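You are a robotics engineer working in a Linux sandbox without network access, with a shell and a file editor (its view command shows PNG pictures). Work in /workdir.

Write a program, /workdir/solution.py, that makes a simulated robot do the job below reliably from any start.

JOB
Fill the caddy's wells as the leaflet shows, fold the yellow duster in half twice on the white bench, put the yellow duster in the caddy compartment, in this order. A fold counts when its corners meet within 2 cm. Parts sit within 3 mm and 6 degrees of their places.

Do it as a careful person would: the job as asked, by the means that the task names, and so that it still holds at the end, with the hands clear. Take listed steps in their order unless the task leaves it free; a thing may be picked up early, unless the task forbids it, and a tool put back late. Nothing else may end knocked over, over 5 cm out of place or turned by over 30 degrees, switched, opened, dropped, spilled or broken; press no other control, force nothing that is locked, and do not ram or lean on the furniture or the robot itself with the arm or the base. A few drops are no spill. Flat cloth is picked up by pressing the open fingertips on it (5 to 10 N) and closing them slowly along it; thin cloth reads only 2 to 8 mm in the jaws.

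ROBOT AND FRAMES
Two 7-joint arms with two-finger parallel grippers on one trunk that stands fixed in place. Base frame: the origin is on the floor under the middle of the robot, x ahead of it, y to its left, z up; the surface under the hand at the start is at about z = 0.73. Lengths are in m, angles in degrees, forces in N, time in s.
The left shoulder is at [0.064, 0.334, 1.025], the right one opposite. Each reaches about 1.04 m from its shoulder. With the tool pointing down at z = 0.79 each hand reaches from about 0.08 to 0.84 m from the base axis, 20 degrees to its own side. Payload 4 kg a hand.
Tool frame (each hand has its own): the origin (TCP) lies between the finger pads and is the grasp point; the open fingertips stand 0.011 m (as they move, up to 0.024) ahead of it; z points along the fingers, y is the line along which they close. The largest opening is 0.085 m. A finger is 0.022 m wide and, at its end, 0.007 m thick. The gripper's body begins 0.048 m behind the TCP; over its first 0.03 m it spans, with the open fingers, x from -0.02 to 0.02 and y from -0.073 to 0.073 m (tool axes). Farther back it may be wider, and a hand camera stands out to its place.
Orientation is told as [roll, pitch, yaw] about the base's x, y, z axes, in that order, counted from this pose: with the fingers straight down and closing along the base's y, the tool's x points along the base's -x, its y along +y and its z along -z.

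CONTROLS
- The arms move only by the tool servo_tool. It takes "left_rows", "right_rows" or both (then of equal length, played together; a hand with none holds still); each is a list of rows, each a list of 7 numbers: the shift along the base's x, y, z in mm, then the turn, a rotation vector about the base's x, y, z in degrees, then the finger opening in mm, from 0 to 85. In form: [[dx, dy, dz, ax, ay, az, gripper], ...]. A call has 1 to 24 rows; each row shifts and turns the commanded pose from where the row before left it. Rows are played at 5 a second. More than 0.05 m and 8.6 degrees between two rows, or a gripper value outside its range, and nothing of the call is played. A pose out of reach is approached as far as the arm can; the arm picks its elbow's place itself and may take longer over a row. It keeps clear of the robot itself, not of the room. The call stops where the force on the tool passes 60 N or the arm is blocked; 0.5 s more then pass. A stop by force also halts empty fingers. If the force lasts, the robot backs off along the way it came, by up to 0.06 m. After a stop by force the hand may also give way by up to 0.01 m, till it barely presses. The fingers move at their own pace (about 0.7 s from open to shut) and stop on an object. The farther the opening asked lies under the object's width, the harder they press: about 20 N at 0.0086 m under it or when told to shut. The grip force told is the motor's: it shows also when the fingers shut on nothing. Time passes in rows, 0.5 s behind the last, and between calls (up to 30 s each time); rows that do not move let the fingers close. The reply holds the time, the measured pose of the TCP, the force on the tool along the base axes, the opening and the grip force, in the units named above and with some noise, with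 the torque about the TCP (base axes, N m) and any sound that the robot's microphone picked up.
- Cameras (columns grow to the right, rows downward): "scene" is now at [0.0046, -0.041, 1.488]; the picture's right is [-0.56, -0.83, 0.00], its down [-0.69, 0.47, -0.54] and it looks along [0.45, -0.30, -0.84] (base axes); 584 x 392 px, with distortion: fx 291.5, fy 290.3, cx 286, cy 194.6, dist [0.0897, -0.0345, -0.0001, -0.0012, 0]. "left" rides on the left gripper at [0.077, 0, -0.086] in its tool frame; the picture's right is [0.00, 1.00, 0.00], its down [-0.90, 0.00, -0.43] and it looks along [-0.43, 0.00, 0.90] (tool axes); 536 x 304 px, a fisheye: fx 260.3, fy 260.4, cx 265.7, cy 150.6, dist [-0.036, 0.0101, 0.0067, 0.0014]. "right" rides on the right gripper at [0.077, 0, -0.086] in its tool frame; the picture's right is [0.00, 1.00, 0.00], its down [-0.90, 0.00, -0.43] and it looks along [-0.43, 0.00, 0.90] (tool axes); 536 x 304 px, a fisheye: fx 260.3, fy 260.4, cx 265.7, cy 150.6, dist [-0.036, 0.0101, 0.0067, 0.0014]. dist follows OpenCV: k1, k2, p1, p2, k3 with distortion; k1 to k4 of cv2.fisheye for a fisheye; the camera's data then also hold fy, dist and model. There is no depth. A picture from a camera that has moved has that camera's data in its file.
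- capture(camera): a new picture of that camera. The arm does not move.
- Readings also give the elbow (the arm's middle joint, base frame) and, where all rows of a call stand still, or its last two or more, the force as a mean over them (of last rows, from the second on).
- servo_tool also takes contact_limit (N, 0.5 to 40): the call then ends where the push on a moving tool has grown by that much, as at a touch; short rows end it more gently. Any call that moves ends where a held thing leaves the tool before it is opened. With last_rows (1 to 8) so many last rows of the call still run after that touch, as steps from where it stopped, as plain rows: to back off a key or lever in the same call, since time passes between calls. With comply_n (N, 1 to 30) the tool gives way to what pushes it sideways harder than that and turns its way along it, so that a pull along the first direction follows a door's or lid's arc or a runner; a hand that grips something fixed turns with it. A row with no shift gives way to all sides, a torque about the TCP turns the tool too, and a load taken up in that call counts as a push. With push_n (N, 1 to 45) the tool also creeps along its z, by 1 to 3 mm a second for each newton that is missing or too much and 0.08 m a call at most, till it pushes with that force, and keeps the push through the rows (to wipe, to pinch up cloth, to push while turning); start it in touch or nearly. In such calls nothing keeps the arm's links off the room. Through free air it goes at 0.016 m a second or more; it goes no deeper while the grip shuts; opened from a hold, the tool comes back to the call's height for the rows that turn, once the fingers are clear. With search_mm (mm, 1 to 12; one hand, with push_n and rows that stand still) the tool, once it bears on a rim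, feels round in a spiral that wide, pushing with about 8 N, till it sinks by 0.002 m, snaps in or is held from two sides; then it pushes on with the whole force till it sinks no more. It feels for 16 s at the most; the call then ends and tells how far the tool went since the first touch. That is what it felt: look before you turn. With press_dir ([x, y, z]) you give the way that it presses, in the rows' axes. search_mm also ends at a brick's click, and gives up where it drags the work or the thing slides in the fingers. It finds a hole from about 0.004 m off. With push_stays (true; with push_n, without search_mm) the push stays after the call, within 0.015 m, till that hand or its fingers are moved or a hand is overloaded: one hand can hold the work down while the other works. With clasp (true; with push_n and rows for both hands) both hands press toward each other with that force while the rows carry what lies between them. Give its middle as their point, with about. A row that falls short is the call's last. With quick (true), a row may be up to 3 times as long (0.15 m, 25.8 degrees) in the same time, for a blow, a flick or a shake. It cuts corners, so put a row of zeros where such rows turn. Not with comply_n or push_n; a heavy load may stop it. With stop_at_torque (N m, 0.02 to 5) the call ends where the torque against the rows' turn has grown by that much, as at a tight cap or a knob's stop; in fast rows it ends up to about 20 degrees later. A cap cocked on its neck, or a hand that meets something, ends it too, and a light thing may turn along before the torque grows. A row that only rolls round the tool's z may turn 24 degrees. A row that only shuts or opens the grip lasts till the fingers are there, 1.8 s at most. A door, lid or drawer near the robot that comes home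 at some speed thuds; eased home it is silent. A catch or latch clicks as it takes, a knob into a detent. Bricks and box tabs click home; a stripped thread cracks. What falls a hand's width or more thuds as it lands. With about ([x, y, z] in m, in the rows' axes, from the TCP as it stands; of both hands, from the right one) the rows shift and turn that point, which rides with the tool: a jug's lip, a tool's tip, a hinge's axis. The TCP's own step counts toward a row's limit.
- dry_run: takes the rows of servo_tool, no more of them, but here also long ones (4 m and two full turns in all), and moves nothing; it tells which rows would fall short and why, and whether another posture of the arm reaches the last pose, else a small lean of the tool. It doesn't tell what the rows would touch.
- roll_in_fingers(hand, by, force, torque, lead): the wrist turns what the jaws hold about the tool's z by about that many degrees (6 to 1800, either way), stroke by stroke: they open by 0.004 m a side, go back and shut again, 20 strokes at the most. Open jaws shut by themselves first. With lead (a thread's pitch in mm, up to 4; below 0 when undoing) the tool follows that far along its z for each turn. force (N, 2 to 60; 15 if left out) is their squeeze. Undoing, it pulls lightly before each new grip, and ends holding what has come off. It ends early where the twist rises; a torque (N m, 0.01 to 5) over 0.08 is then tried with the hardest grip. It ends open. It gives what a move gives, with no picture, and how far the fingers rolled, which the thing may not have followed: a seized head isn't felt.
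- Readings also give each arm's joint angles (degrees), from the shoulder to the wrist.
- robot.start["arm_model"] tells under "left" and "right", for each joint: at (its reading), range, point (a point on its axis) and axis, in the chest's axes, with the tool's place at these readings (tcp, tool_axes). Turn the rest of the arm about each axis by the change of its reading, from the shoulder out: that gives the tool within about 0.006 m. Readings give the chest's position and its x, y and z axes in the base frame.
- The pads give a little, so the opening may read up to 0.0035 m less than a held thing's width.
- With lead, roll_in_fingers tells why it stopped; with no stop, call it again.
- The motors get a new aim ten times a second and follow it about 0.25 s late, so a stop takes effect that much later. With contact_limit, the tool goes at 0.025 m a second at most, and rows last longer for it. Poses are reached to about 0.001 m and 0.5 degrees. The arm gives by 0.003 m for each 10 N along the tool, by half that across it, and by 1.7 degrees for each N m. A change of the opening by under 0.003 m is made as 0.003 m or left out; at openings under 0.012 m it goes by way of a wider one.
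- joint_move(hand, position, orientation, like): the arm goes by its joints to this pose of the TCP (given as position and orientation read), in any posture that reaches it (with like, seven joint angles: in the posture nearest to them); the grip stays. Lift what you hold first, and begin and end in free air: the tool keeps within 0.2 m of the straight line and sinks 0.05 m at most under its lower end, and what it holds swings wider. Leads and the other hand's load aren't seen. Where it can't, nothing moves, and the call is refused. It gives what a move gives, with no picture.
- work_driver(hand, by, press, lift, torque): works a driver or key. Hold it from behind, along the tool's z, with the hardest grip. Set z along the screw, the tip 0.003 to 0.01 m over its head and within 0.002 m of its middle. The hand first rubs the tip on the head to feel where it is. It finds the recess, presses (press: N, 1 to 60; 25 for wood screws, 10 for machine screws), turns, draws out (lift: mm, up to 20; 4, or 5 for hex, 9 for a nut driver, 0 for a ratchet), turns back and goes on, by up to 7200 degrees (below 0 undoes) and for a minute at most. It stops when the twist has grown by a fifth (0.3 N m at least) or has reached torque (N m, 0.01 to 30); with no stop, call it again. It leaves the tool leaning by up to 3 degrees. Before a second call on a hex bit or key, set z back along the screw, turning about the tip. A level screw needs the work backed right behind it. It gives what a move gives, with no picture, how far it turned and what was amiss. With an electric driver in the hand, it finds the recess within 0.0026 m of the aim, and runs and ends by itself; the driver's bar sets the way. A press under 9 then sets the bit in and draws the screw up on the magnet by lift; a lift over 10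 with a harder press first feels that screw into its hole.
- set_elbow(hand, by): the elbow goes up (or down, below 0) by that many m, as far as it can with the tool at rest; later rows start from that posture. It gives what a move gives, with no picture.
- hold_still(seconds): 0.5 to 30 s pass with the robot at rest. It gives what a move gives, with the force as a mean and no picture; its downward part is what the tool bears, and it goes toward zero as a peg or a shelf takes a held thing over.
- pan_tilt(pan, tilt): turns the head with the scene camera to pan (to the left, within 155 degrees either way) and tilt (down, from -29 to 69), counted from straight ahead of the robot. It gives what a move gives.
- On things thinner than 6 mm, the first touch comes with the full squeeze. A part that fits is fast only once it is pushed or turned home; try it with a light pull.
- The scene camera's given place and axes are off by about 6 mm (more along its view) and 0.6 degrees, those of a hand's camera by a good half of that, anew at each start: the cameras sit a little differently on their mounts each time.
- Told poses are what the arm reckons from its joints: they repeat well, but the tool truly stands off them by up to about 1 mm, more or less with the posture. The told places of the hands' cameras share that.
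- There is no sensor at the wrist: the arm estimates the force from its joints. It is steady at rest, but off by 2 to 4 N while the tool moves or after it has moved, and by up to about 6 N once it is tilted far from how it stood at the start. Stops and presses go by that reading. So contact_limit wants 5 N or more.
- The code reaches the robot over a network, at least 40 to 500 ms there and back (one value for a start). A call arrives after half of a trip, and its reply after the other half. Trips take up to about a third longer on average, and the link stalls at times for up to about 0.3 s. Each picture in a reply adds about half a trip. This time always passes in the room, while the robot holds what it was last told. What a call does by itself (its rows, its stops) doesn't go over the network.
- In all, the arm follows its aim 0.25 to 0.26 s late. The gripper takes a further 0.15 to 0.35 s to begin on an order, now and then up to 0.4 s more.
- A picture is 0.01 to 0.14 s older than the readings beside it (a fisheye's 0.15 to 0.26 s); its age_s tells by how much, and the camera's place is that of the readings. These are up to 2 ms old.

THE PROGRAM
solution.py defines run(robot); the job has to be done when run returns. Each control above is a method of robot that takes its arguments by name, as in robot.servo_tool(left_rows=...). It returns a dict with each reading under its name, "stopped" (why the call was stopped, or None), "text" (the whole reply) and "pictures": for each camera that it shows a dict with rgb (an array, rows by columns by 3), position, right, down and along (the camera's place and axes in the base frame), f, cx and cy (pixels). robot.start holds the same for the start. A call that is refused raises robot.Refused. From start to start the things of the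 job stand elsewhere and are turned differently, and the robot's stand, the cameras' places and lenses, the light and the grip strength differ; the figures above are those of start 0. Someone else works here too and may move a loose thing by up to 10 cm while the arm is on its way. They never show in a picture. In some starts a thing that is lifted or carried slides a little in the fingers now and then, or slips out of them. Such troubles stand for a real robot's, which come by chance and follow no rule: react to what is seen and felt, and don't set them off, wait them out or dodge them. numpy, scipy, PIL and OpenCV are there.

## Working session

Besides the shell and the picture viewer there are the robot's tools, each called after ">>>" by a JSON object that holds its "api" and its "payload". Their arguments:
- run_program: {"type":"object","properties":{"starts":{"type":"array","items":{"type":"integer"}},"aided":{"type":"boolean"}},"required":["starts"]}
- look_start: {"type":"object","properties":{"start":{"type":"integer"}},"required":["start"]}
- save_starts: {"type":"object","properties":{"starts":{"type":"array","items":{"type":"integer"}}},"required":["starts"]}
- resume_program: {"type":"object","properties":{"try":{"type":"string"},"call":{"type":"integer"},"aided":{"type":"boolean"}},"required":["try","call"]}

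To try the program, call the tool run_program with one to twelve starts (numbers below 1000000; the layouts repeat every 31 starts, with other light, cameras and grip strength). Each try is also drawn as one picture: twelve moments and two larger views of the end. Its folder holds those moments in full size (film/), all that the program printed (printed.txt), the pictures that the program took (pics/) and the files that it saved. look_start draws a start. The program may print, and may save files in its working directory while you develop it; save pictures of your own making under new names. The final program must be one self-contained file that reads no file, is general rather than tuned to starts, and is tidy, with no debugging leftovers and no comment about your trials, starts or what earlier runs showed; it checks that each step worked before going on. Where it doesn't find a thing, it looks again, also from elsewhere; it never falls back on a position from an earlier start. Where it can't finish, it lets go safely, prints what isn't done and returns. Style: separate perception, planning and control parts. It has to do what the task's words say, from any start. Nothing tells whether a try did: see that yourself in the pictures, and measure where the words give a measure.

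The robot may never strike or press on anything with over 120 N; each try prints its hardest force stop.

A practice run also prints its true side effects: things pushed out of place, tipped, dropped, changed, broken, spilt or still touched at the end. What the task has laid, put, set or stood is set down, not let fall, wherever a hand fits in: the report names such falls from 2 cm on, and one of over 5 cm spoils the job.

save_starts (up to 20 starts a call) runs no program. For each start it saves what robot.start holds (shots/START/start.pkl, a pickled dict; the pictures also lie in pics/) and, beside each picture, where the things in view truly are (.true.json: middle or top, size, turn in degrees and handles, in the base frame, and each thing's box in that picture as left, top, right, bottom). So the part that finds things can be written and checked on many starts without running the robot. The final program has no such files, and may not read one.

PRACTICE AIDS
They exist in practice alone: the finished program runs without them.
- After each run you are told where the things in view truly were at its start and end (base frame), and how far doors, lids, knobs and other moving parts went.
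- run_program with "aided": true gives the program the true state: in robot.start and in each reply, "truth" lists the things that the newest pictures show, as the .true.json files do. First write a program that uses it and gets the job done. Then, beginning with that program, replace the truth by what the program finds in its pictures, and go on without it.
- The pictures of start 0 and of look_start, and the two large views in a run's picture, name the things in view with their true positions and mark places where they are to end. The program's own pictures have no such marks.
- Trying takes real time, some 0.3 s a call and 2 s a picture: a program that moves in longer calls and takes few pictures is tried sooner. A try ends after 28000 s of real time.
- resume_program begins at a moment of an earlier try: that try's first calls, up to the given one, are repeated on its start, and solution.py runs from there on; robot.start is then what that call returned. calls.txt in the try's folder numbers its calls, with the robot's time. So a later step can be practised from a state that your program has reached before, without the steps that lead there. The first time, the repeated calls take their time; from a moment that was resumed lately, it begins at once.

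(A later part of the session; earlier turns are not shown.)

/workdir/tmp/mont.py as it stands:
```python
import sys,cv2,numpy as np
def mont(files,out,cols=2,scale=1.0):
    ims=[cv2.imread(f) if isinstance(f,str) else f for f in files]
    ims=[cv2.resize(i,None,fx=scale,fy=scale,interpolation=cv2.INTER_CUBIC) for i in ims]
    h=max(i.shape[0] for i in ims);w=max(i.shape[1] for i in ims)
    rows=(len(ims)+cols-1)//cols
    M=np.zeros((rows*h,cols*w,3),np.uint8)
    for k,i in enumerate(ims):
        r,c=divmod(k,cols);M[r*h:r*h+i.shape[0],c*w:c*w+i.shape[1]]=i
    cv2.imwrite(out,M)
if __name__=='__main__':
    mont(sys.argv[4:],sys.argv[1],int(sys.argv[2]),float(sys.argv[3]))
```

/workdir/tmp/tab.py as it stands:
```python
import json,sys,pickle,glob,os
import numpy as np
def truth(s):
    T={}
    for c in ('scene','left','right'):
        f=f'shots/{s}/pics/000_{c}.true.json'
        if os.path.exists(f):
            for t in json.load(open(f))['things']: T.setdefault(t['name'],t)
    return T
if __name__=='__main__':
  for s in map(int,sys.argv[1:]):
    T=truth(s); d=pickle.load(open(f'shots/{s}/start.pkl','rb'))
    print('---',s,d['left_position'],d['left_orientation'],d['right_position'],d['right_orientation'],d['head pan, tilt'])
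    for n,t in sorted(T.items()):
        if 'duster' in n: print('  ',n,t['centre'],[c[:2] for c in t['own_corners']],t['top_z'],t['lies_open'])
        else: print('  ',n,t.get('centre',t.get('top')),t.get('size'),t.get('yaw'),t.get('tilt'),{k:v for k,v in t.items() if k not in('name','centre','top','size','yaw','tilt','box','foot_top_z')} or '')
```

```bash
cd /workdir && cat src/82_bench.py src/85_fill.py exp/dbg.py exp/p1.py tmp/lg.sh
```

```text
# --------------------------------------------------------------------------------------
# Control: getting about the bench and looking at it
# --------------------------------------------------------------------------------------

LOOK_HEIGHT = 0.92
SURVEY = ((0.02, 0.02), (0.02, 0.17), (0.12, 0.31), (0.0, 0.32), (-0.13, 0.32))
WIDER_SURVEY = ((-0.2, 0.15), (-0.15, 0.0), (-0.17, -0.2), (0.0, -0.2), (-0.05, 0.15), (0.2, 0.32), (-0.2, 0.32))


class Bench:
    """The robot at the bench: what it knows of the scene, and the moves that keep clear of it."""

    def __init__(self, robot):
        self.rig = Rig(robot)
        self.scene = None
        self.calibrated, self.parked = set(), set()
        self.hand = None

    def find_scene(self):
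        """Finds the bench, the caddy and the leaflet, turning the head if the first pictures don't show them."""
        views = [self.rig.view_of(camera, picture) for camera, picture in self.rig.robot.start["pictures"].items()]
        for pan, tilt in ((0, 55), (40, 55), (-40, 55), (20, 68), (-20, 68), (None, None)):
            bench = find_bench(views)
            things = bench and (find_caddy(views, bench), find_leaflet(views, bench))
            if things and None not in things:
                self.scene = Scene(bench, *things)
                return
            if pan is not None:
                self.rig.turn_head(pan, tilt)
                views.append(self.rig.look("scene"))
        raise Setback("the bench, the caddy and the leaflet were not all found")

    def way(self, hand, start, goal, joint, load=None):
        """Rows from start to goal. `load` is a held part with its pose in the tool frame."""
        skin = hand_skin(round(self.rig.opening[hand], 3) if load is None else opening_for(load[0], 0.0))
        if load is not None:
            skin = np.vstack([skin, place(load[1], part_skin(load[0], 0.008))])
        return route(Terrain(self.scene, TRAVEL_MARGIN, TRAVEL_MARGIN, load and load[0]), hand, start, goal, skin, joint)

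    def travel(self, hand, goal, opening=None, load=None):
        rig = self.rig
        if opening is not None and abs(opening - rig.opening[hand]) > 0.001:
            rig.grip([hand], opening)
        rows = self.way(hand, rig.aim[hand], goal, rig.last_joint(hand), load)
        self.parked.discard(hand)
        stopped = "no free way" if rows is None else rig.follow({hand: rows})
        if stopped:
            raise Setback(f"the {hand} hand did not get there: {stopped}")

    def park(self, hand):
        if hand not in self.parked:
            self.travel(hand, parking(hand, self.scene.bench))
            self.parked.add(hand)

    def use(self, hand):
        """Makes room for a hand, and the first time finds how its camera sits."""
        self.park(OTHER[hand])
        self.hand = hand
        if hand not in self.calibrated:
            self.calibrate(hand)

    def calibrate(self, hand):
        rig, scene = self.rig, self.scene
        point = level(place(scene.caddy, [0.06, 0.0, 0.0]), 0.87)
        rolls = np.radians([135, 45, -45, -135]) * (1 if wrist_roll(hand, rig.aim[hand]) > 0 else -1)
        views = []
        for roll in rolls:
            side = along(heading(point - SHOULDER[hand]) + roll)
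            self.travel(hand, leaned_into_reach(hand, point, tool_frame(side)), WIDE_OPEN)
            views.append(rig.look(hand).without(scene.bodies()))
        caddy, fit = calibrate(views, scene.caddy, scene.empty_wells())
        if share_found(fit) < 0.5:
            caddy, fit = calibrate(views, find_caddy(views, scene.bench) or caddy, scene.empty_wells())
        if share_found(fit) < 0.5:
            raise Setback("the caddy was not found from close by")
        scene.move_caddy(caddy)
        rig.mount[hand] = fit.values[4:]
        self.calibrated.add(hand)
        return [view.mounted(rig.mount[hand]) for view in views]

    def look_over(self, point, height=LOOK_HEIGHT, toward=None):
        """A view from over a point, with the camera looking along `toward` if that can be."""
        hand, now = self.hand, self.rig.aim[self.hand]
        terrain = Terrain(self.scene, TRAVEL_MARGIN, TRAVEL_MARGIN)

        def cost(pose):
            roll = wrist_roll(hand, pose)
            return (abs(roll - wrist_roll(hand, now)) * 0.3 + 10 * (abs(roll) > ROLL_LIMIT) + 4 * length(swing_and_twist(pose.R)[0])
                    + 30 * max(terrain.lift(pose, hand_skin(WIDE_OPEN)), 0) + (0 if toward is None else 2 * pose.R[:, 0] @ toward))

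        pose = min((leaned_into_reach(hand, level(point, height), tool_frame(along(angle))) for angle in HEADINGS[::2]), key=cost)
        lift = max(terrain.lift(pose, hand_skin(WIDE_OPEN)), 0)
        if lift < 0.15:
            self.travel(hand, leaned_into_reach(hand, pose.p + UP * lift, pose.R), WIDE_OPEN)
        return self.rig.look(hand)

    def nearer_hand(self, point):
        return min(HANDS, key=lambda hand: abs(length(level(point - SHOULDER[hand])) - 0.4))

    def survey(self):
        """Looks the bench over, and tells the order of the parts that the leaflet shows."""
        scene = self.scene
        self.hand = self.nearer_hand(place(scene.bench, [0.0, 0.12, 0.0]))
        self.park(OTHER[self.hand])
        views = self.calibrate(self.hand)
        order = None
        for back, side in ((0.09, 0.0), (0.11, 0.05), (0.12, -0.05)):
            views.append(self.look_over(place(scene.leaflet, [-back, PLAN_CENTRE[0] + side, 0.0]), 0.89, scene.bench.R[:, 0]))
            scene.leaflet = find_leaflet(views, scene.bench) or scene.leaflet
            order = read_plan(views, scene.leaflet)
            if order:
                break
        else:
            raise Setback("the leaflet could not be read")
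        views += [self.look_over(place(scene.bench, [*stop, 0.0])) for stop in SURVEY]
        scene.bench = refine_bench(views, scene.bench)
        scene.board = find_board(views, scene.bench, scene.caddy)
        self.search(views)
        return order

    def search(self, views, first=()):
        """Looks for the parts whose places aren't known, from these points first and then all over the bench."""
        scene = self.scene
        stops = [*first, *(place(scene.bench, [*stop, 0.0]) for stop in (SURVEY if len(first) else ()) + WIDER_SURVEY)]
        while True:
            if len(views) > 1:
                find_parts(views, scene, scene.missing())
            if not scene.missing():
                return
            if not stops:
                raise Setback("not found: " + ", ".join(part.name for part in scene.missing()))
            views.append(self.look_over(stops.pop(0)))

    def look_again(self, part):
        """Forgets where a part was, and looks for it, first round that place."""
        last = self.scene.parts.pop(part).p
        ahead, left = self.scene.bench.R.T[:2]
        self.search([], [last + 0.05 * left, last - 0.05 * left, last - 0.06 * ahead])
# --------------------------------------------------------------------------------------
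# Control: filling the wells
# --------------------------------------------------------------------------------------

TOUCH = 6.0
WELL_DEPTH = CADDY_TOP - CADDY_FLOOR


class Filler:
    """Moves the parts, one transfer at a time."""

    def __init__(self, bench):
        self.bench, self.rig, self.scene = bench, bench.rig, bench.scene

    def fill(self, part):
        """Puts a part in the next well."""
        setbacks = 0
        while part not in self.scene.filled:
            transfer = self.choose(part)
            try:
                self.carry_out(transfer)
                setbacks += 0.5
            except Setback as setback:
                print(f"{transfer.part.name}: {setback}")
                self.let_go(transfer)
                self.bench.look_again(transfer.part)
                setbacks += 1
            if setbacks > 8:
                raise Setback(f"the {part.name} would not go into its well")

    def choose(self, part):
        """The cheapest next transfer that the robot expects to be able to follow."""
        rig, bench = self.rig, self.bench
        rolls = {hand: wrist_roll(hand, rig.aim[hand]) for hand in HANDS}
        hand_costs = {hand: 1.0 * (hand != bench.hand) + 0.5 * (hand not in bench.calibrated) for hand in HANDS}
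        for transfer in next_transfers(self.scene, part, rolls, hand_costs)[:8]:
            hand = transfer.hand
            bench.use(hand)
            there = bench.way(hand, rig.aim[hand], transfer.pick, rig.last_joint(hand))
            onward = bench.way(hand, transfer.pick, transfer.put, wrist_roll(hand, transfer.pick))
            if there and onward and rig.would_reach({hand: there}) and rig.would_reach({hand: there + onward}):
                return transfer
        raise Setback(f"there is no way to take the {part.name}")

    def carry_out(self, transfer):
        part, scene = transfer.part, self.scene
        hold = self.take(transfer)
        if hold is None:
            return
        if transfer.well is None:
            self.set_down(transfer, hold)
        else:
            self.insert(transfer, hold)
        self.let_go(transfer)
        self.check_put(transfer)

    def over(self, part, tool, pose):
        """The tool raised so that its fingertips are clear of the part."""
        top = place(pose, part_skin(part, 0.008))[:, 2].max()
        lowest = place(tool, hand_skin(opening_for(part, FINGER_PLAY)))[:, 2].min()
        return moved(tool, UP * (top + 0.012 - lowest))

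    def take(self, transfer):
        """Grips the part and tells its pose in the tool frame; None if it stands elsewhere than was planned for."""
        rig, scene, part, hand = self.rig, self.scene, transfer.part, transfer.hand
        planned = scene.parts[part]
        self.bench.travel(hand, self.over(part, transfer.pick, planned), opening_for(part, FINGER_PLAY))
        pose, score = check_part([rig.look(hand)], part, planned, scene.bodies(without=[part]), rise=0.0004)
        if score < SURE * 0.8:
            raise Setback("it is not where it was seen")
        scene.parts[part] = pose = settled(scene, part, pose)
        shift = level(middle_of(part, pose) - middle_of(part, planned))
        if length(shift) > 0.004 or pose.R[:, 2] @ planned.R[:, 2] < np.cos(np.radians(7)):
            return None
        pick = moved(transfer.pick, shift)
        rig.home_in(hand, self.over(part, pick, pose), 0.0006)
        if rig.shift([hand], pick.p - self.over(part, pick, pose).p, 0.005, contact_limit=TOUCH + 1):
            if rig.pose[hand].p[2] > pick.p[2] + 0.002:
                raise Setback("the fingers met something on the way down")
            rig.shift([hand], UP * 0.003)
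        rig.grip([hand], 0.0, 1)
        rig.rest()
        self.check_grip(transfer)
        hold = hold_of(rig.pose[hand], pose)
        if rig.shift([hand], UP * 0.012, 0.006):
            raise Setback("it slipped out as it was lifted")
        self.check_grip(transfer)
        return hold

    def check_grip(self, transfer):
        if not -0.008 < self.rig.width(transfer.hand) - 2 * radius_of(transfer.part) < 0.002:
            raise Setback("it is not in the fingers")

    def set_down(self, transfer, hold):
        """Lowers the part in the compartment until that bears it."""
        rig, part, hand = self.rig, transfer.part, transfer.hand
        self.bench.travel(hand, moved(transfer.put, UP * 0.012), load=(part, hold))
        self.check_grip(transfer)
        hold, share, _ = find_held(rig.look(hand), self.scene, part, hold, 0.003)
        put = transfer.put
        if abs(hold_tilt(hold)) < 75 and share > 0.4:
            pose = compose(put, hold)
            put = tool_for(hold, Pose(level(pose.p, CADDY_FLOOR), None), swing_and_twist(put.R)[1])
            rig.move({hand: moved(put, UP * 0.012)}, 0.01)
        rig.move({hand: moved(put, -UP * 0.008)}, 0.0015, contact_limit=TOUCH)
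        rig.shift([hand], UP * 0.0015)
        self.check_grip(transfer)
        self.scene.parts[part] = compose(rig.pose[hand], hold)

    def insert(self, transfer, hold):
        """Sights the part on its well and lowers it; where it lands on the rim, sights again."""
        rig, scene, part, hand = self.rig, self.scene, transfer.part, transfer.hand
        angle = swing_and_twist(transfer.put.R)[1]

        def at(height):
            return tool_for(hold, moved(scene.seat(transfer.well), UP * (WELL_DEPTH + height)), angle)

        def sight(slack):
            self.check_grip(transfer)
            seen, share, caddy = find_held(rig.look(hand), scene, part, hold, slack)
            log('SIGHT',round(share,2),(seen.p-hold.p)*1000,round(hold_tilt(seen)-hold_tilt(hold),1),caddy and (caddy.p-scene.caddy.p)*1000,rig.width(hand))
            if caddy is None or share < 0.3:
                raise Setback("it could not be sighted on its well")
            scene.move_caddy(caddy)
            return seen

        self.bench.travel(hand, at(0.022), load=(part, hold))
        hold = sight(0.003)
        for attempt in range(5):
            rig.home_in(hand, at(0.004), 0.0005)
            hold = sight(0.0006)
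            rig.home_in(hand, at(0.003), 0.00015)
            st=rig.shift([hand], -UP * (WELL_DEPTH + 0.008), 0.0013, contact_limit=TOUCH)
            foot = compose(rig.pose[hand], hold).p
            log('DOWN',attempt,bool(st),(foot-scene.seat(transfer.well).p)@tool_frame(along(angle))*1000,rig.force(hand))
            self.check_grip(transfer)
            if foot[2] < CADDY_FLOOR + 0.005:
                rig.shift([hand], UP * 0.001)
                scene.parts[part] = scene.seat(transfer.well)
                return
            rig.shift([hand], UP * 0.005, 0.003)
        raise Setback("it would not go into its well")

    def let_go(self, transfer):
        """Opens the fingers, once what they hold is borne, and raises them clear of it."""
        rig, hand = self.rig, transfer.hand
        if rig.opening[hand] == 0.0:
            rig.grip([hand], opening_for(transfer.part, RELEASE_PLAY), 1)
            rig.rest()
        rig.settle(hand)
        rig.move({hand: leaned_into_reach(hand, rig.aim[hand].p + UP * 0.065, rig.aim[hand].R)}, 0.015)

    def check_put(self, transfer):
        """Sees that the part is where it was put."""
        scene, part = self.scene, transfer.part
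        expected = scene.parts[part]
        shape = part if transfer.well is None else stub_of(part)
        pose, score = check_part([self.rig.look(transfer.hand)], shape, expected, scene.bodies(without=[part]), rise=0.001)
        log('PUT',part.name,round(score,2),(pose.p-expected.p)*1000,np.degrees(np.arccos(min(pose.R[:,2]@expected.R[:,2],1))).round(1))
        if score < SURE * 0.8:
            raise Setback("it is not where it was put")
        if transfer.well is None:
            scene.parts[part] = settled(scene, part, pose)
        elif length(pose.p - expected.p) > 0.004 or pose.R[2, 2] < np.cos(np.radians(6)):
            raise Setback("it does not sit in its well")
        else:
            scene.filled.append(part)
import os as _os, pickle as _pk, time as _time, traceback as _tb
START=int(_os.getcwd().split('start')[-1].split('_')[0]) if 'start' in _os.getcwd() else 0
_LOG=open('log.txt','w'); _RIG=[None]; TRUTH={}
def log(*a):
    with np.printoptions(precision=4,suppress=True,linewidth=220): print('%6.1f'%(_RIG[0].reply['time'] if _RIG[0] else 0),*a,file=_LOG,flush=True)
class _Spy:
    def __init__(s,r): s._r=r; s.n=0; s.last=r.start; s._t(r.start)
    def _t(s,o): TRUTH.update({t['name']:t for t in o.get('truth',[])})
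    def __getattr__(s,k):
        f=getattr(s._r,k)
        if k in('start','Refused'): return f
        def call(**a):
            s.n+=1; o=f(**a); s.last=o; s._t(o)
            if o.get('stopped'): log('STOP',s.n,k,o['stopped'][:110])
            if k=='dry_run' and any('would fall short' in x for x in o): log('DRY',s.n,o['text'][:260].replace('\n',' '))
            if 'sound' in o['text'].lower() or 'thud' in o['text'].lower(): log('SOUND',s.n,[l for l in o['text'].split('\n') if 'sound' in l.lower() or 'thud' in l.lower()])
            return o
        return call
_init=Rig.__init__
def _init2(s,r): _init(s,r); _RIG[0]=s
Rig.__init__=_init2
_view=Rig.view_of
def _view2(s,camera,picture):
    v=_view(s,camera,picture); v.tag='%03d_%s'%(s.robot.n,camera)
    import inspect
    _pk.dump(dict(pic={k:x for k,x in picture.items()},tool=None if v.tool is None else tuple(v.tool),opening=v.opening,mount=s.mount.get(camera),truth=s.robot.last.get('truth'),time=s.reply['time'],
                  by=[f.function for f in inspect.stack()[1:6]]),open('v_'+v.tag+'.pkl','wb'))
    return v
Rig.view_of=_view2
_play=Rig.play
def _play2(s,tracks,**o):
    r=_play(s,tracks,**o)
    if r and 'fell short' in r: log('SHORT',s.robot.n,[(h,s.pose[h].p,tracks[h][-1][0].p,np.round(s.reply[h+'_joint angles'])) for h in tracks],s.reply['text'][:200].replace('\n',' '))
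    return r
Rig.play=_play2
_run=globals().get('run')
def run(robot):
    try: (globals().get('run2') or _run)(_Spy(robot))
    except Exception: log('EXC',_tb.format_exc()[-700:].replace('\n',' | '))
    log('END cpu',round(_time.process_time()))
_sb=Setback.__init__
def _sb2(s,*a): _sb(s,*a); log('SETBACK',*a)
Setback.__init__=_sb2
def run2(robot):
    B=Bench(robot); B.find_scene(); order=B.survey(); S=B.scene
    def err(p): t=TRUTH.get(p.name); return t and round(length(middle_of(p,S.parts[p])-t['centre'])*1000,1)
    log('SURVEY',[p.name[0] for p in order],[err(p) for p in PARTS],B.rig.mount[B.hand]*1000)
    F=Filler(B); _c=F.carry_out
    def co(t): log('MOVE',t.part.name,t.well,t.hand,round(t.cost,1),round(np.degrees(np.arcsin(t.pick.R[2,0]))),np.round(B.rig.reply[t.hand+'_joint angles'])); _c(t)
    F.carry_out=co
    for p in order: F.fill(p)
    log('DONE')
#!/bin/bash
# usage: lg.sh RUN [pattern] [width]
for d in $(ls -d /workdir/runs/$1_start* | sed 's/.*start//' | sort -n); do echo "== $d"; grep -hE "${2:-.}" /workdir/runs/$1_start$d/log.txt | grep -v 'STOP.*changed by as much' | sed 's/np.float64//g; s/  */ /g' | cut -c1-${3:-150}; done
```

```bash
cd /workdir && tmp/lg.sh 024 . 140 | head -90; cat tmp/dev.py
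```

```text
== 0
 51.6 SURVEY ['g', 'o', 'b', 'w', 'r'] [(0.7), (0.7), (1.0), (0.7), (1.5)] [ 3.5476 0.4105 -1.3789 -0.8898 0.2372 -1.4353]
 51.6 MOVE green wax pot 0 right 0.1 0 [ -4. 47. -79. 102. 49. 73. 92.]
 73.1 SIGHT 0.69 [-0.6529 0.2503 0.8432] -0.1 [0.3796 0.1732 0. ] 0.0407
 77.8 SIGHT 0.69 [-0.3054 -0.2272 0.0993] 0.1 [ 0.045 -0.1847 0. ] 0.0407
 90.6 DOWN 0 True [-0.8103 -0.3752 -1.3661] [0.4 1.1 2.2]
 96.8 PUT green wax pot 0.53 [-0.3723 0.9095 1.7936] 1.0
 96.8 MOVE orange polish bottle 1 right 0.5 0 [ -6. 47. -61. 100. 47. 62. 59.]
 118.7 SIGHT 0.83 [-0.8435 0.4274 -0.932 ] 0.6 [-0.3255 -0.0917 0. ] 0.03
 121.4 SIGHT 0.89 [0.1579 0.2868 0.2733] 0.2 [-0.047 0.3237 0. ] 0.03
 130.2 DOWN 0 True [ 0.027 0.1472 -2.7411] [0. 0.3 2.6]
 136.3 PUT orange polish bottle 0.59 [ 1.1239 -2.7836 0.9933] 3.1
 136.3 MOVE blue polish bottle 2 right 0.0 0 [ 13. 30. -15. 106. 11. 46. -94.]
 154.8 SIGHT 0.92 [-0.3652 0.7482 -1.0517] 1.0 [ 0.2051 -0.3293 0. ] 0.0296
 159.6 SIGHT 0.75 [ 3.862 0.6201 -0.2198] -3.5 [-0.051 0.0598 0. ] 0.0296
 170.8 DOWN 0 True [ 0.59 0.1602 -20.7449] [0.5 0.5 1.9]
 174.1 SIGHT 0.59 [ 4.2433 0.6847 -0.3905] -4.5 [-0.2108 0.2769 0. ] 0.0296
 184.2 DOWN 1 True [ -0.0639 -0.5118 -20.6172] [0.6 0.3 2.4]
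 187.5 SIGHT 0.61 [ 4.3973 0.399 -0.2541] -3.0 [0.0354 0.1929 0. ] 0.0296
 197.9 DOWN 2 True [ 0.3469 -0.6262 -20.3503] [ 1. -0.7 2.6]
 203.2 SIGHT 0.51 [ 4.432 0.3188 -0.4969] -3.1 [ 0.0054 -0.1932 0. ] 0.0296
 213.4 DOWN 3 True [ -0.1431 -0.4544 -19.9917] [1.1 0.1 1.9]
 222.9 SIGHT 0.35 [-5.8758 0.3834 0.7042] 4.4 [ 0.1621 -0.4311 0. ] 0.0296
 233.1 DOWN 4 True [ 0.1442 -0.6158 -20.3385] [1.4 0.4 2.4]
 234.2 SETBACK it would not go into its well
 248.5 MOVE blue polish bottle None right 7.0 -50 [-10. 11. -7. 120. 2. 48. -98.]
 283.2 PUT blue polish bottle 0.64 [-2.4344 4.5252 0.4096] 4.3
 283.2 MOVE blue polish bottle 2 right 0.2 -10 [ 95. 32. 37. 136. 39. 32. -136.]
 302.6 SIGHT 0.78 [-0.9423 0.4738 -0.7094] 1.3 [0.0945 0.0961 0. ] 0.03
 305.2 SIGHT 0.73 [ 5.3673 0.2852 -2.2363] -9.7 [-0.3413 0.3697 0. ] 0.03
 315.6 DOWN 0 True [ 0.3862 -0.4457 -21.0573] [0. 0.1 2.7]
 325.0 SIGHT 0.47 [ 5.5149 0.2453 -0.8547] -3.3 [0.057 0.1712 0. ] 0.03
 335.1 DOWN 1 True [ 0.6147 0.0228 -20.1987] [0.9 0.4 2.8]
 338.4 SIGHT 0.38 [ 6.5 -0.2093 -1.9361] -5.8 [ 0.3218 -0.9414 0. ] 0.03
 348.7 DOWN 2 True [ 0.5269 0.189 -19.4732] [1.1 0.8 3.1]
 356.1 SIGHT 0.27 [-3.7296 -0.3054 0.6414] 2.7 [-0.1203 -0.1385 0. ] 0.0296
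 356.1 SETBACK it could not be sighted on its well
 375.5 MOVE blue polish bottle None right 7.4 -50 [ 9. 28. 19. 95. -10. 58. -87.]
 414.3 PUT blue polish bottle 0.61 [ 6.2474 -1.7346 -0.6257] 3.6
 414.3 MOVE blue polish bottle 2 right 0.2 0 [ 94. 33. 30. 135. 46. 38. -148.]
 432.5 SIGHT 0.73 [-1.1132 0.5394 -2.2138] 1.5 [0.0764 0.6372 0. ] 0.0296
 441.4 SIGHT 0.72 [ 2.5782 0.6509 -0.0544] -2.3 [0.112 0.1054 0. ] 0.0296
 451.4 DOWN 0 True [ -0.2127 -0.6316 -21.6199] [0.1 0.8 1.3]
 454.7 SIGHT 0.91 [-2.208 -0.6325 0.1857] 2.5 [-0.1239 -0.0686 0. ] 0.0296
 461.2 DOWN 1 True [-0.0921 0.1347 -3.667 ] [ 0.8 -0.3 2.6]
 467.1 PUT blue polish bottle 0.74 [0.3527 0.9832 1.6036] 0.8
 467.1 MOVE white swab tube 3 right 0.2 0 [ 32. 28. 18. 108. -9. 46. -99.]
 487.1 SIGHT 0.88 [-0.2353 -0.0829 0.7189] -0.3 [ 0.2303 -0.1478 0. ] 0.0259
 493.9 SIGHT 0.98 [ 0.6 0.6379 -0.1363] -0.1 [-0.3425 -0.3174 0. ] 0.0259
 502.5 DOWN 0 True [-0.8245 0.2427 -1.8151] [0.9 1.7 4.5]
 508.7 PUT white swab tube 0.63 [0.7213 0.6236 1.4917] 0.3
 508.7 MOVE red buffing brush 4 right 0.1 0 [ 20. 26. 13. 112. -10. 43. -81.]
 528.5 SIGHT 0.82 [-0.2024 0.476 -0.2403] -0.6 [ 0.1859 -0.1897 0. ] 0.0248
 537.4 SIGHT 0.74 [ 3.1772 -0.2021 0.0251] -1.8 [0.138 0.4063 0. ] 0.0248
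 547.4 DOWN 0 True [ -0.1113 -0.3241 -19.7982] [0.2 0.6 3.4]
 552.7 SIGHT 0.56 [ 3.7999 -0.2085 -0.0115] -1.7 [ 0.3285 -0.4606 0. ] 0.0248
 562.7 DOWN 1 True [ -0.2348 0.4114 -19.9189] [ 0.8 -0.2 3.1]
 566.0 SIGHT 0.52 [ 3.4492 0.7471 -0.1727] -2.6 [ 0.106 -0.1257 0. ] 0.0248
 572.1 DOWN 2 True [ -0.4201 -0.3792 -19.812 ] [ 0.2 -0.4 2.7]
 575.4 SIGHT 0.61 [ 3.044 1.7807 -0.2521] -2.9 [-0.3754 0.4741 0. ] 0.0248
 585.7 DOWN 3 True [ 0.4122 -0.1405 -19.5811] [1.2 0.1 3. ]
 593.1 SIGHT 0.49 [ 4.3344 0.3097 -0.3023] -2.4 [0.0472 0.6077 0. ] 0.0248
 603.4 DOWN 4 True [ -0.6443 -0.2865 -19.0334] [ 0.2 -0.8 2.7]
 604.6 SETBACK it would not go into its well
 677.8 SETBACK not found: red buffing brush
 677.8 EXC et('run2') or _run)(_Spy(robot)) | ~~~~~~~~~~~~~~~~~~~~~~~~~~~~~~~^^^^^^^^^^^^^ | File "solution.py", line 1657, in run2 | for p 
 677.8 END cpu 38
== 3
 47.2 SURVEY ['g', 'o', 'b', 'w', 'r'] [(0.9), (0.5), (0.7), (0.7), (1.7)] [ 0.8408 2.0556 -0.4398 -2.5954 1.9966 0.4 ]
 47.2 MOVE green wax pot 0 left 0.9 -6 [-22. 22. -44. 113. 19. 53. 108.]
 65.2 MOVE green wax pot 0 left 0.3 -16 [ -0. 51. 27. 77. -32. 57. -95.]
 86.4 SIGHT 0.53 [-3.6778 1.1814 3.5694] 3.3 [-0.4398 -0.4057 0. ] 0.0409
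 91.8 SIGHT 0.53 [ 0.0221 -0.0118 0.1525] 0.5 [-0.0907 0.1263 0. ] 0.0409
 104.7 DOWN 0 True [ -0.4095 0.4789 -14.173 ] [-0.6 -0.9 1.6]
 108.5 SIGHT 0.6 [-0.2827 -0.0449 0.1829] 0.0 [0.0157 0.0019 0. ] 0.0409
 121.1 DOWN 1 True [ -0.4888 0.9365 -14.0799] [-1.3 -0.7 0.9]
 127.2 SIGHT 0.62 [0.0271 0.1463 0.204 ] -0.0 [ 0.2237 -0.0122 0. ] 0.0409
 139.9 DOWN 2 True [ -0.3836 0.5429 -13.9744] [1. 1.3 2.1]
 143.6 SIGHT 0.58 [-0.1844 -0.0274 0.1223] -0.0 [-0.2929 -0.0023 0. ] 0.0409
 156.5 DOWN 3 True [ -0.4834 0.8978 -14.0434] [3.2 1. 0.9]
 162.6 SIGHT 0.59 [-0.1079 -0.2279 0.1054] -0.0 [-0.0452 -0.0356 0. ] 0.0409
 175.0 DOWN 4 True [ -0.4729 1.1604 -13.7302] [0.9 0.7 1.5]
 176.3 SETBACK it would not go into its well
 259.6 SETBACK not found: green wax pot
 259.6 EXC ().get('run2') or _run)(_Spy(robot)) | ~~~~~~~~~~~~~~~~~~~~~~~~~~~~~~~^^^^^^^^^^^^^ | File "solution.py", line 1657, in run2 | fo
 259.6 END cpu 22
== 27
 37.5 SETBACK the leaflet could not be read
 37.5 EXC Traceback (most recent call last): | File "solution.py", line 1642, in run | try: (globals().get('run2') or _run)(_Spy(robot)) | ~
 37.5 END cpu 2
import sys,glob,json,pickle,os
sys.path.insert(0,'/workdir/tmp')
from mont import mont
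import tab
for _f in sorted(glob.glob('/workdir/src/*.py')): exec(compile(open(_f).read(),_f,'exec'))
np.set_printoptions(precision=4,suppress=True,linewidth=200)
CAM_IN_TOOL=Pose(np.array([0.077,0,-0.086]),np.array([[0,1,0],[-0.9028,0,-0.43],[-0.43,0,0.9028]]).T)
def loadv(png,opening=0.085,mount=(0,)*6):
    p=json.load(open(png[:-4]+'.json')); p['rgb']=cv2.imread(png)[...,::-1].copy()
    v=View(p)
    if 'scene' in png: return v
    return View(p,compose(v.told,inverse(CAM_IN_TOOL)),opening,mount)
def show(v,S=2,mask=False):
    im=np.clip(v.colour[...,::-1]*220,0,255).astype(np.uint8)
    if mask: im[...,2]=np.where(v.valid>0,im[...,2],160)
    return cv2.resize(im,None,fx=S,fy=S,interpolation=cv2.INTER_CUBIC)
def dots(im,px,S=2,c=(0,255,0),r=1):
    for p in np.reshape(px,(-1,2)):
        if np.all(abs(p)<5000): cv2.circle(im,tuple(np.round(((p+0.5)*S-0.5)*16).astype(int)),int(r*16),c,-1,cv2.LINE_AA,4)
    return im
def start_views(s):
    d=pickle.load(open(f'/workdir/shots/{s}/start.pkl','rb')); V={'scene':View(d['pictures']['scene'])}
    for h in HANDS:
        V[h]=View(d['pictures'][h],Pose(np.array(d[h+'_position']),Rotation.from_euler('xyz',d[h+'_orientation'],degrees=True).as_matrix()@np.diag([-1.,1,-1])),0.085)
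    return V
def tframe(t,z=None):
    p=t.get('centre',t.get('top')); return upright(p[0],p[1],p[2] if z is None else z,np.radians(t['yaw']+90))
def pview(f,mount=None):
    d=pickle.load(open(f,'rb')); m=mount if mount is not None else d['mount']
    v=View(d['pic']) if d['tool'] is None else View(d['pic'],Pose(*d['tool']),d['opening'],m)
    v.tag=os.path.basename(f)[2:-4]; v.truth={t['name']:t for t in d['truth'] or []}; v.by=d['by']; v.time=d['time']; return v
def run_views(d,mount=None): return [pview(f,mount) for f in sorted(glob.glob(f'/workdir/runs/{d}/v_*.pkl'))]
def starts_of(n): return sorted(int(x.split('start')[1]) for x in glob.glob(f'/workdir/runs/{n}_start*'))
```

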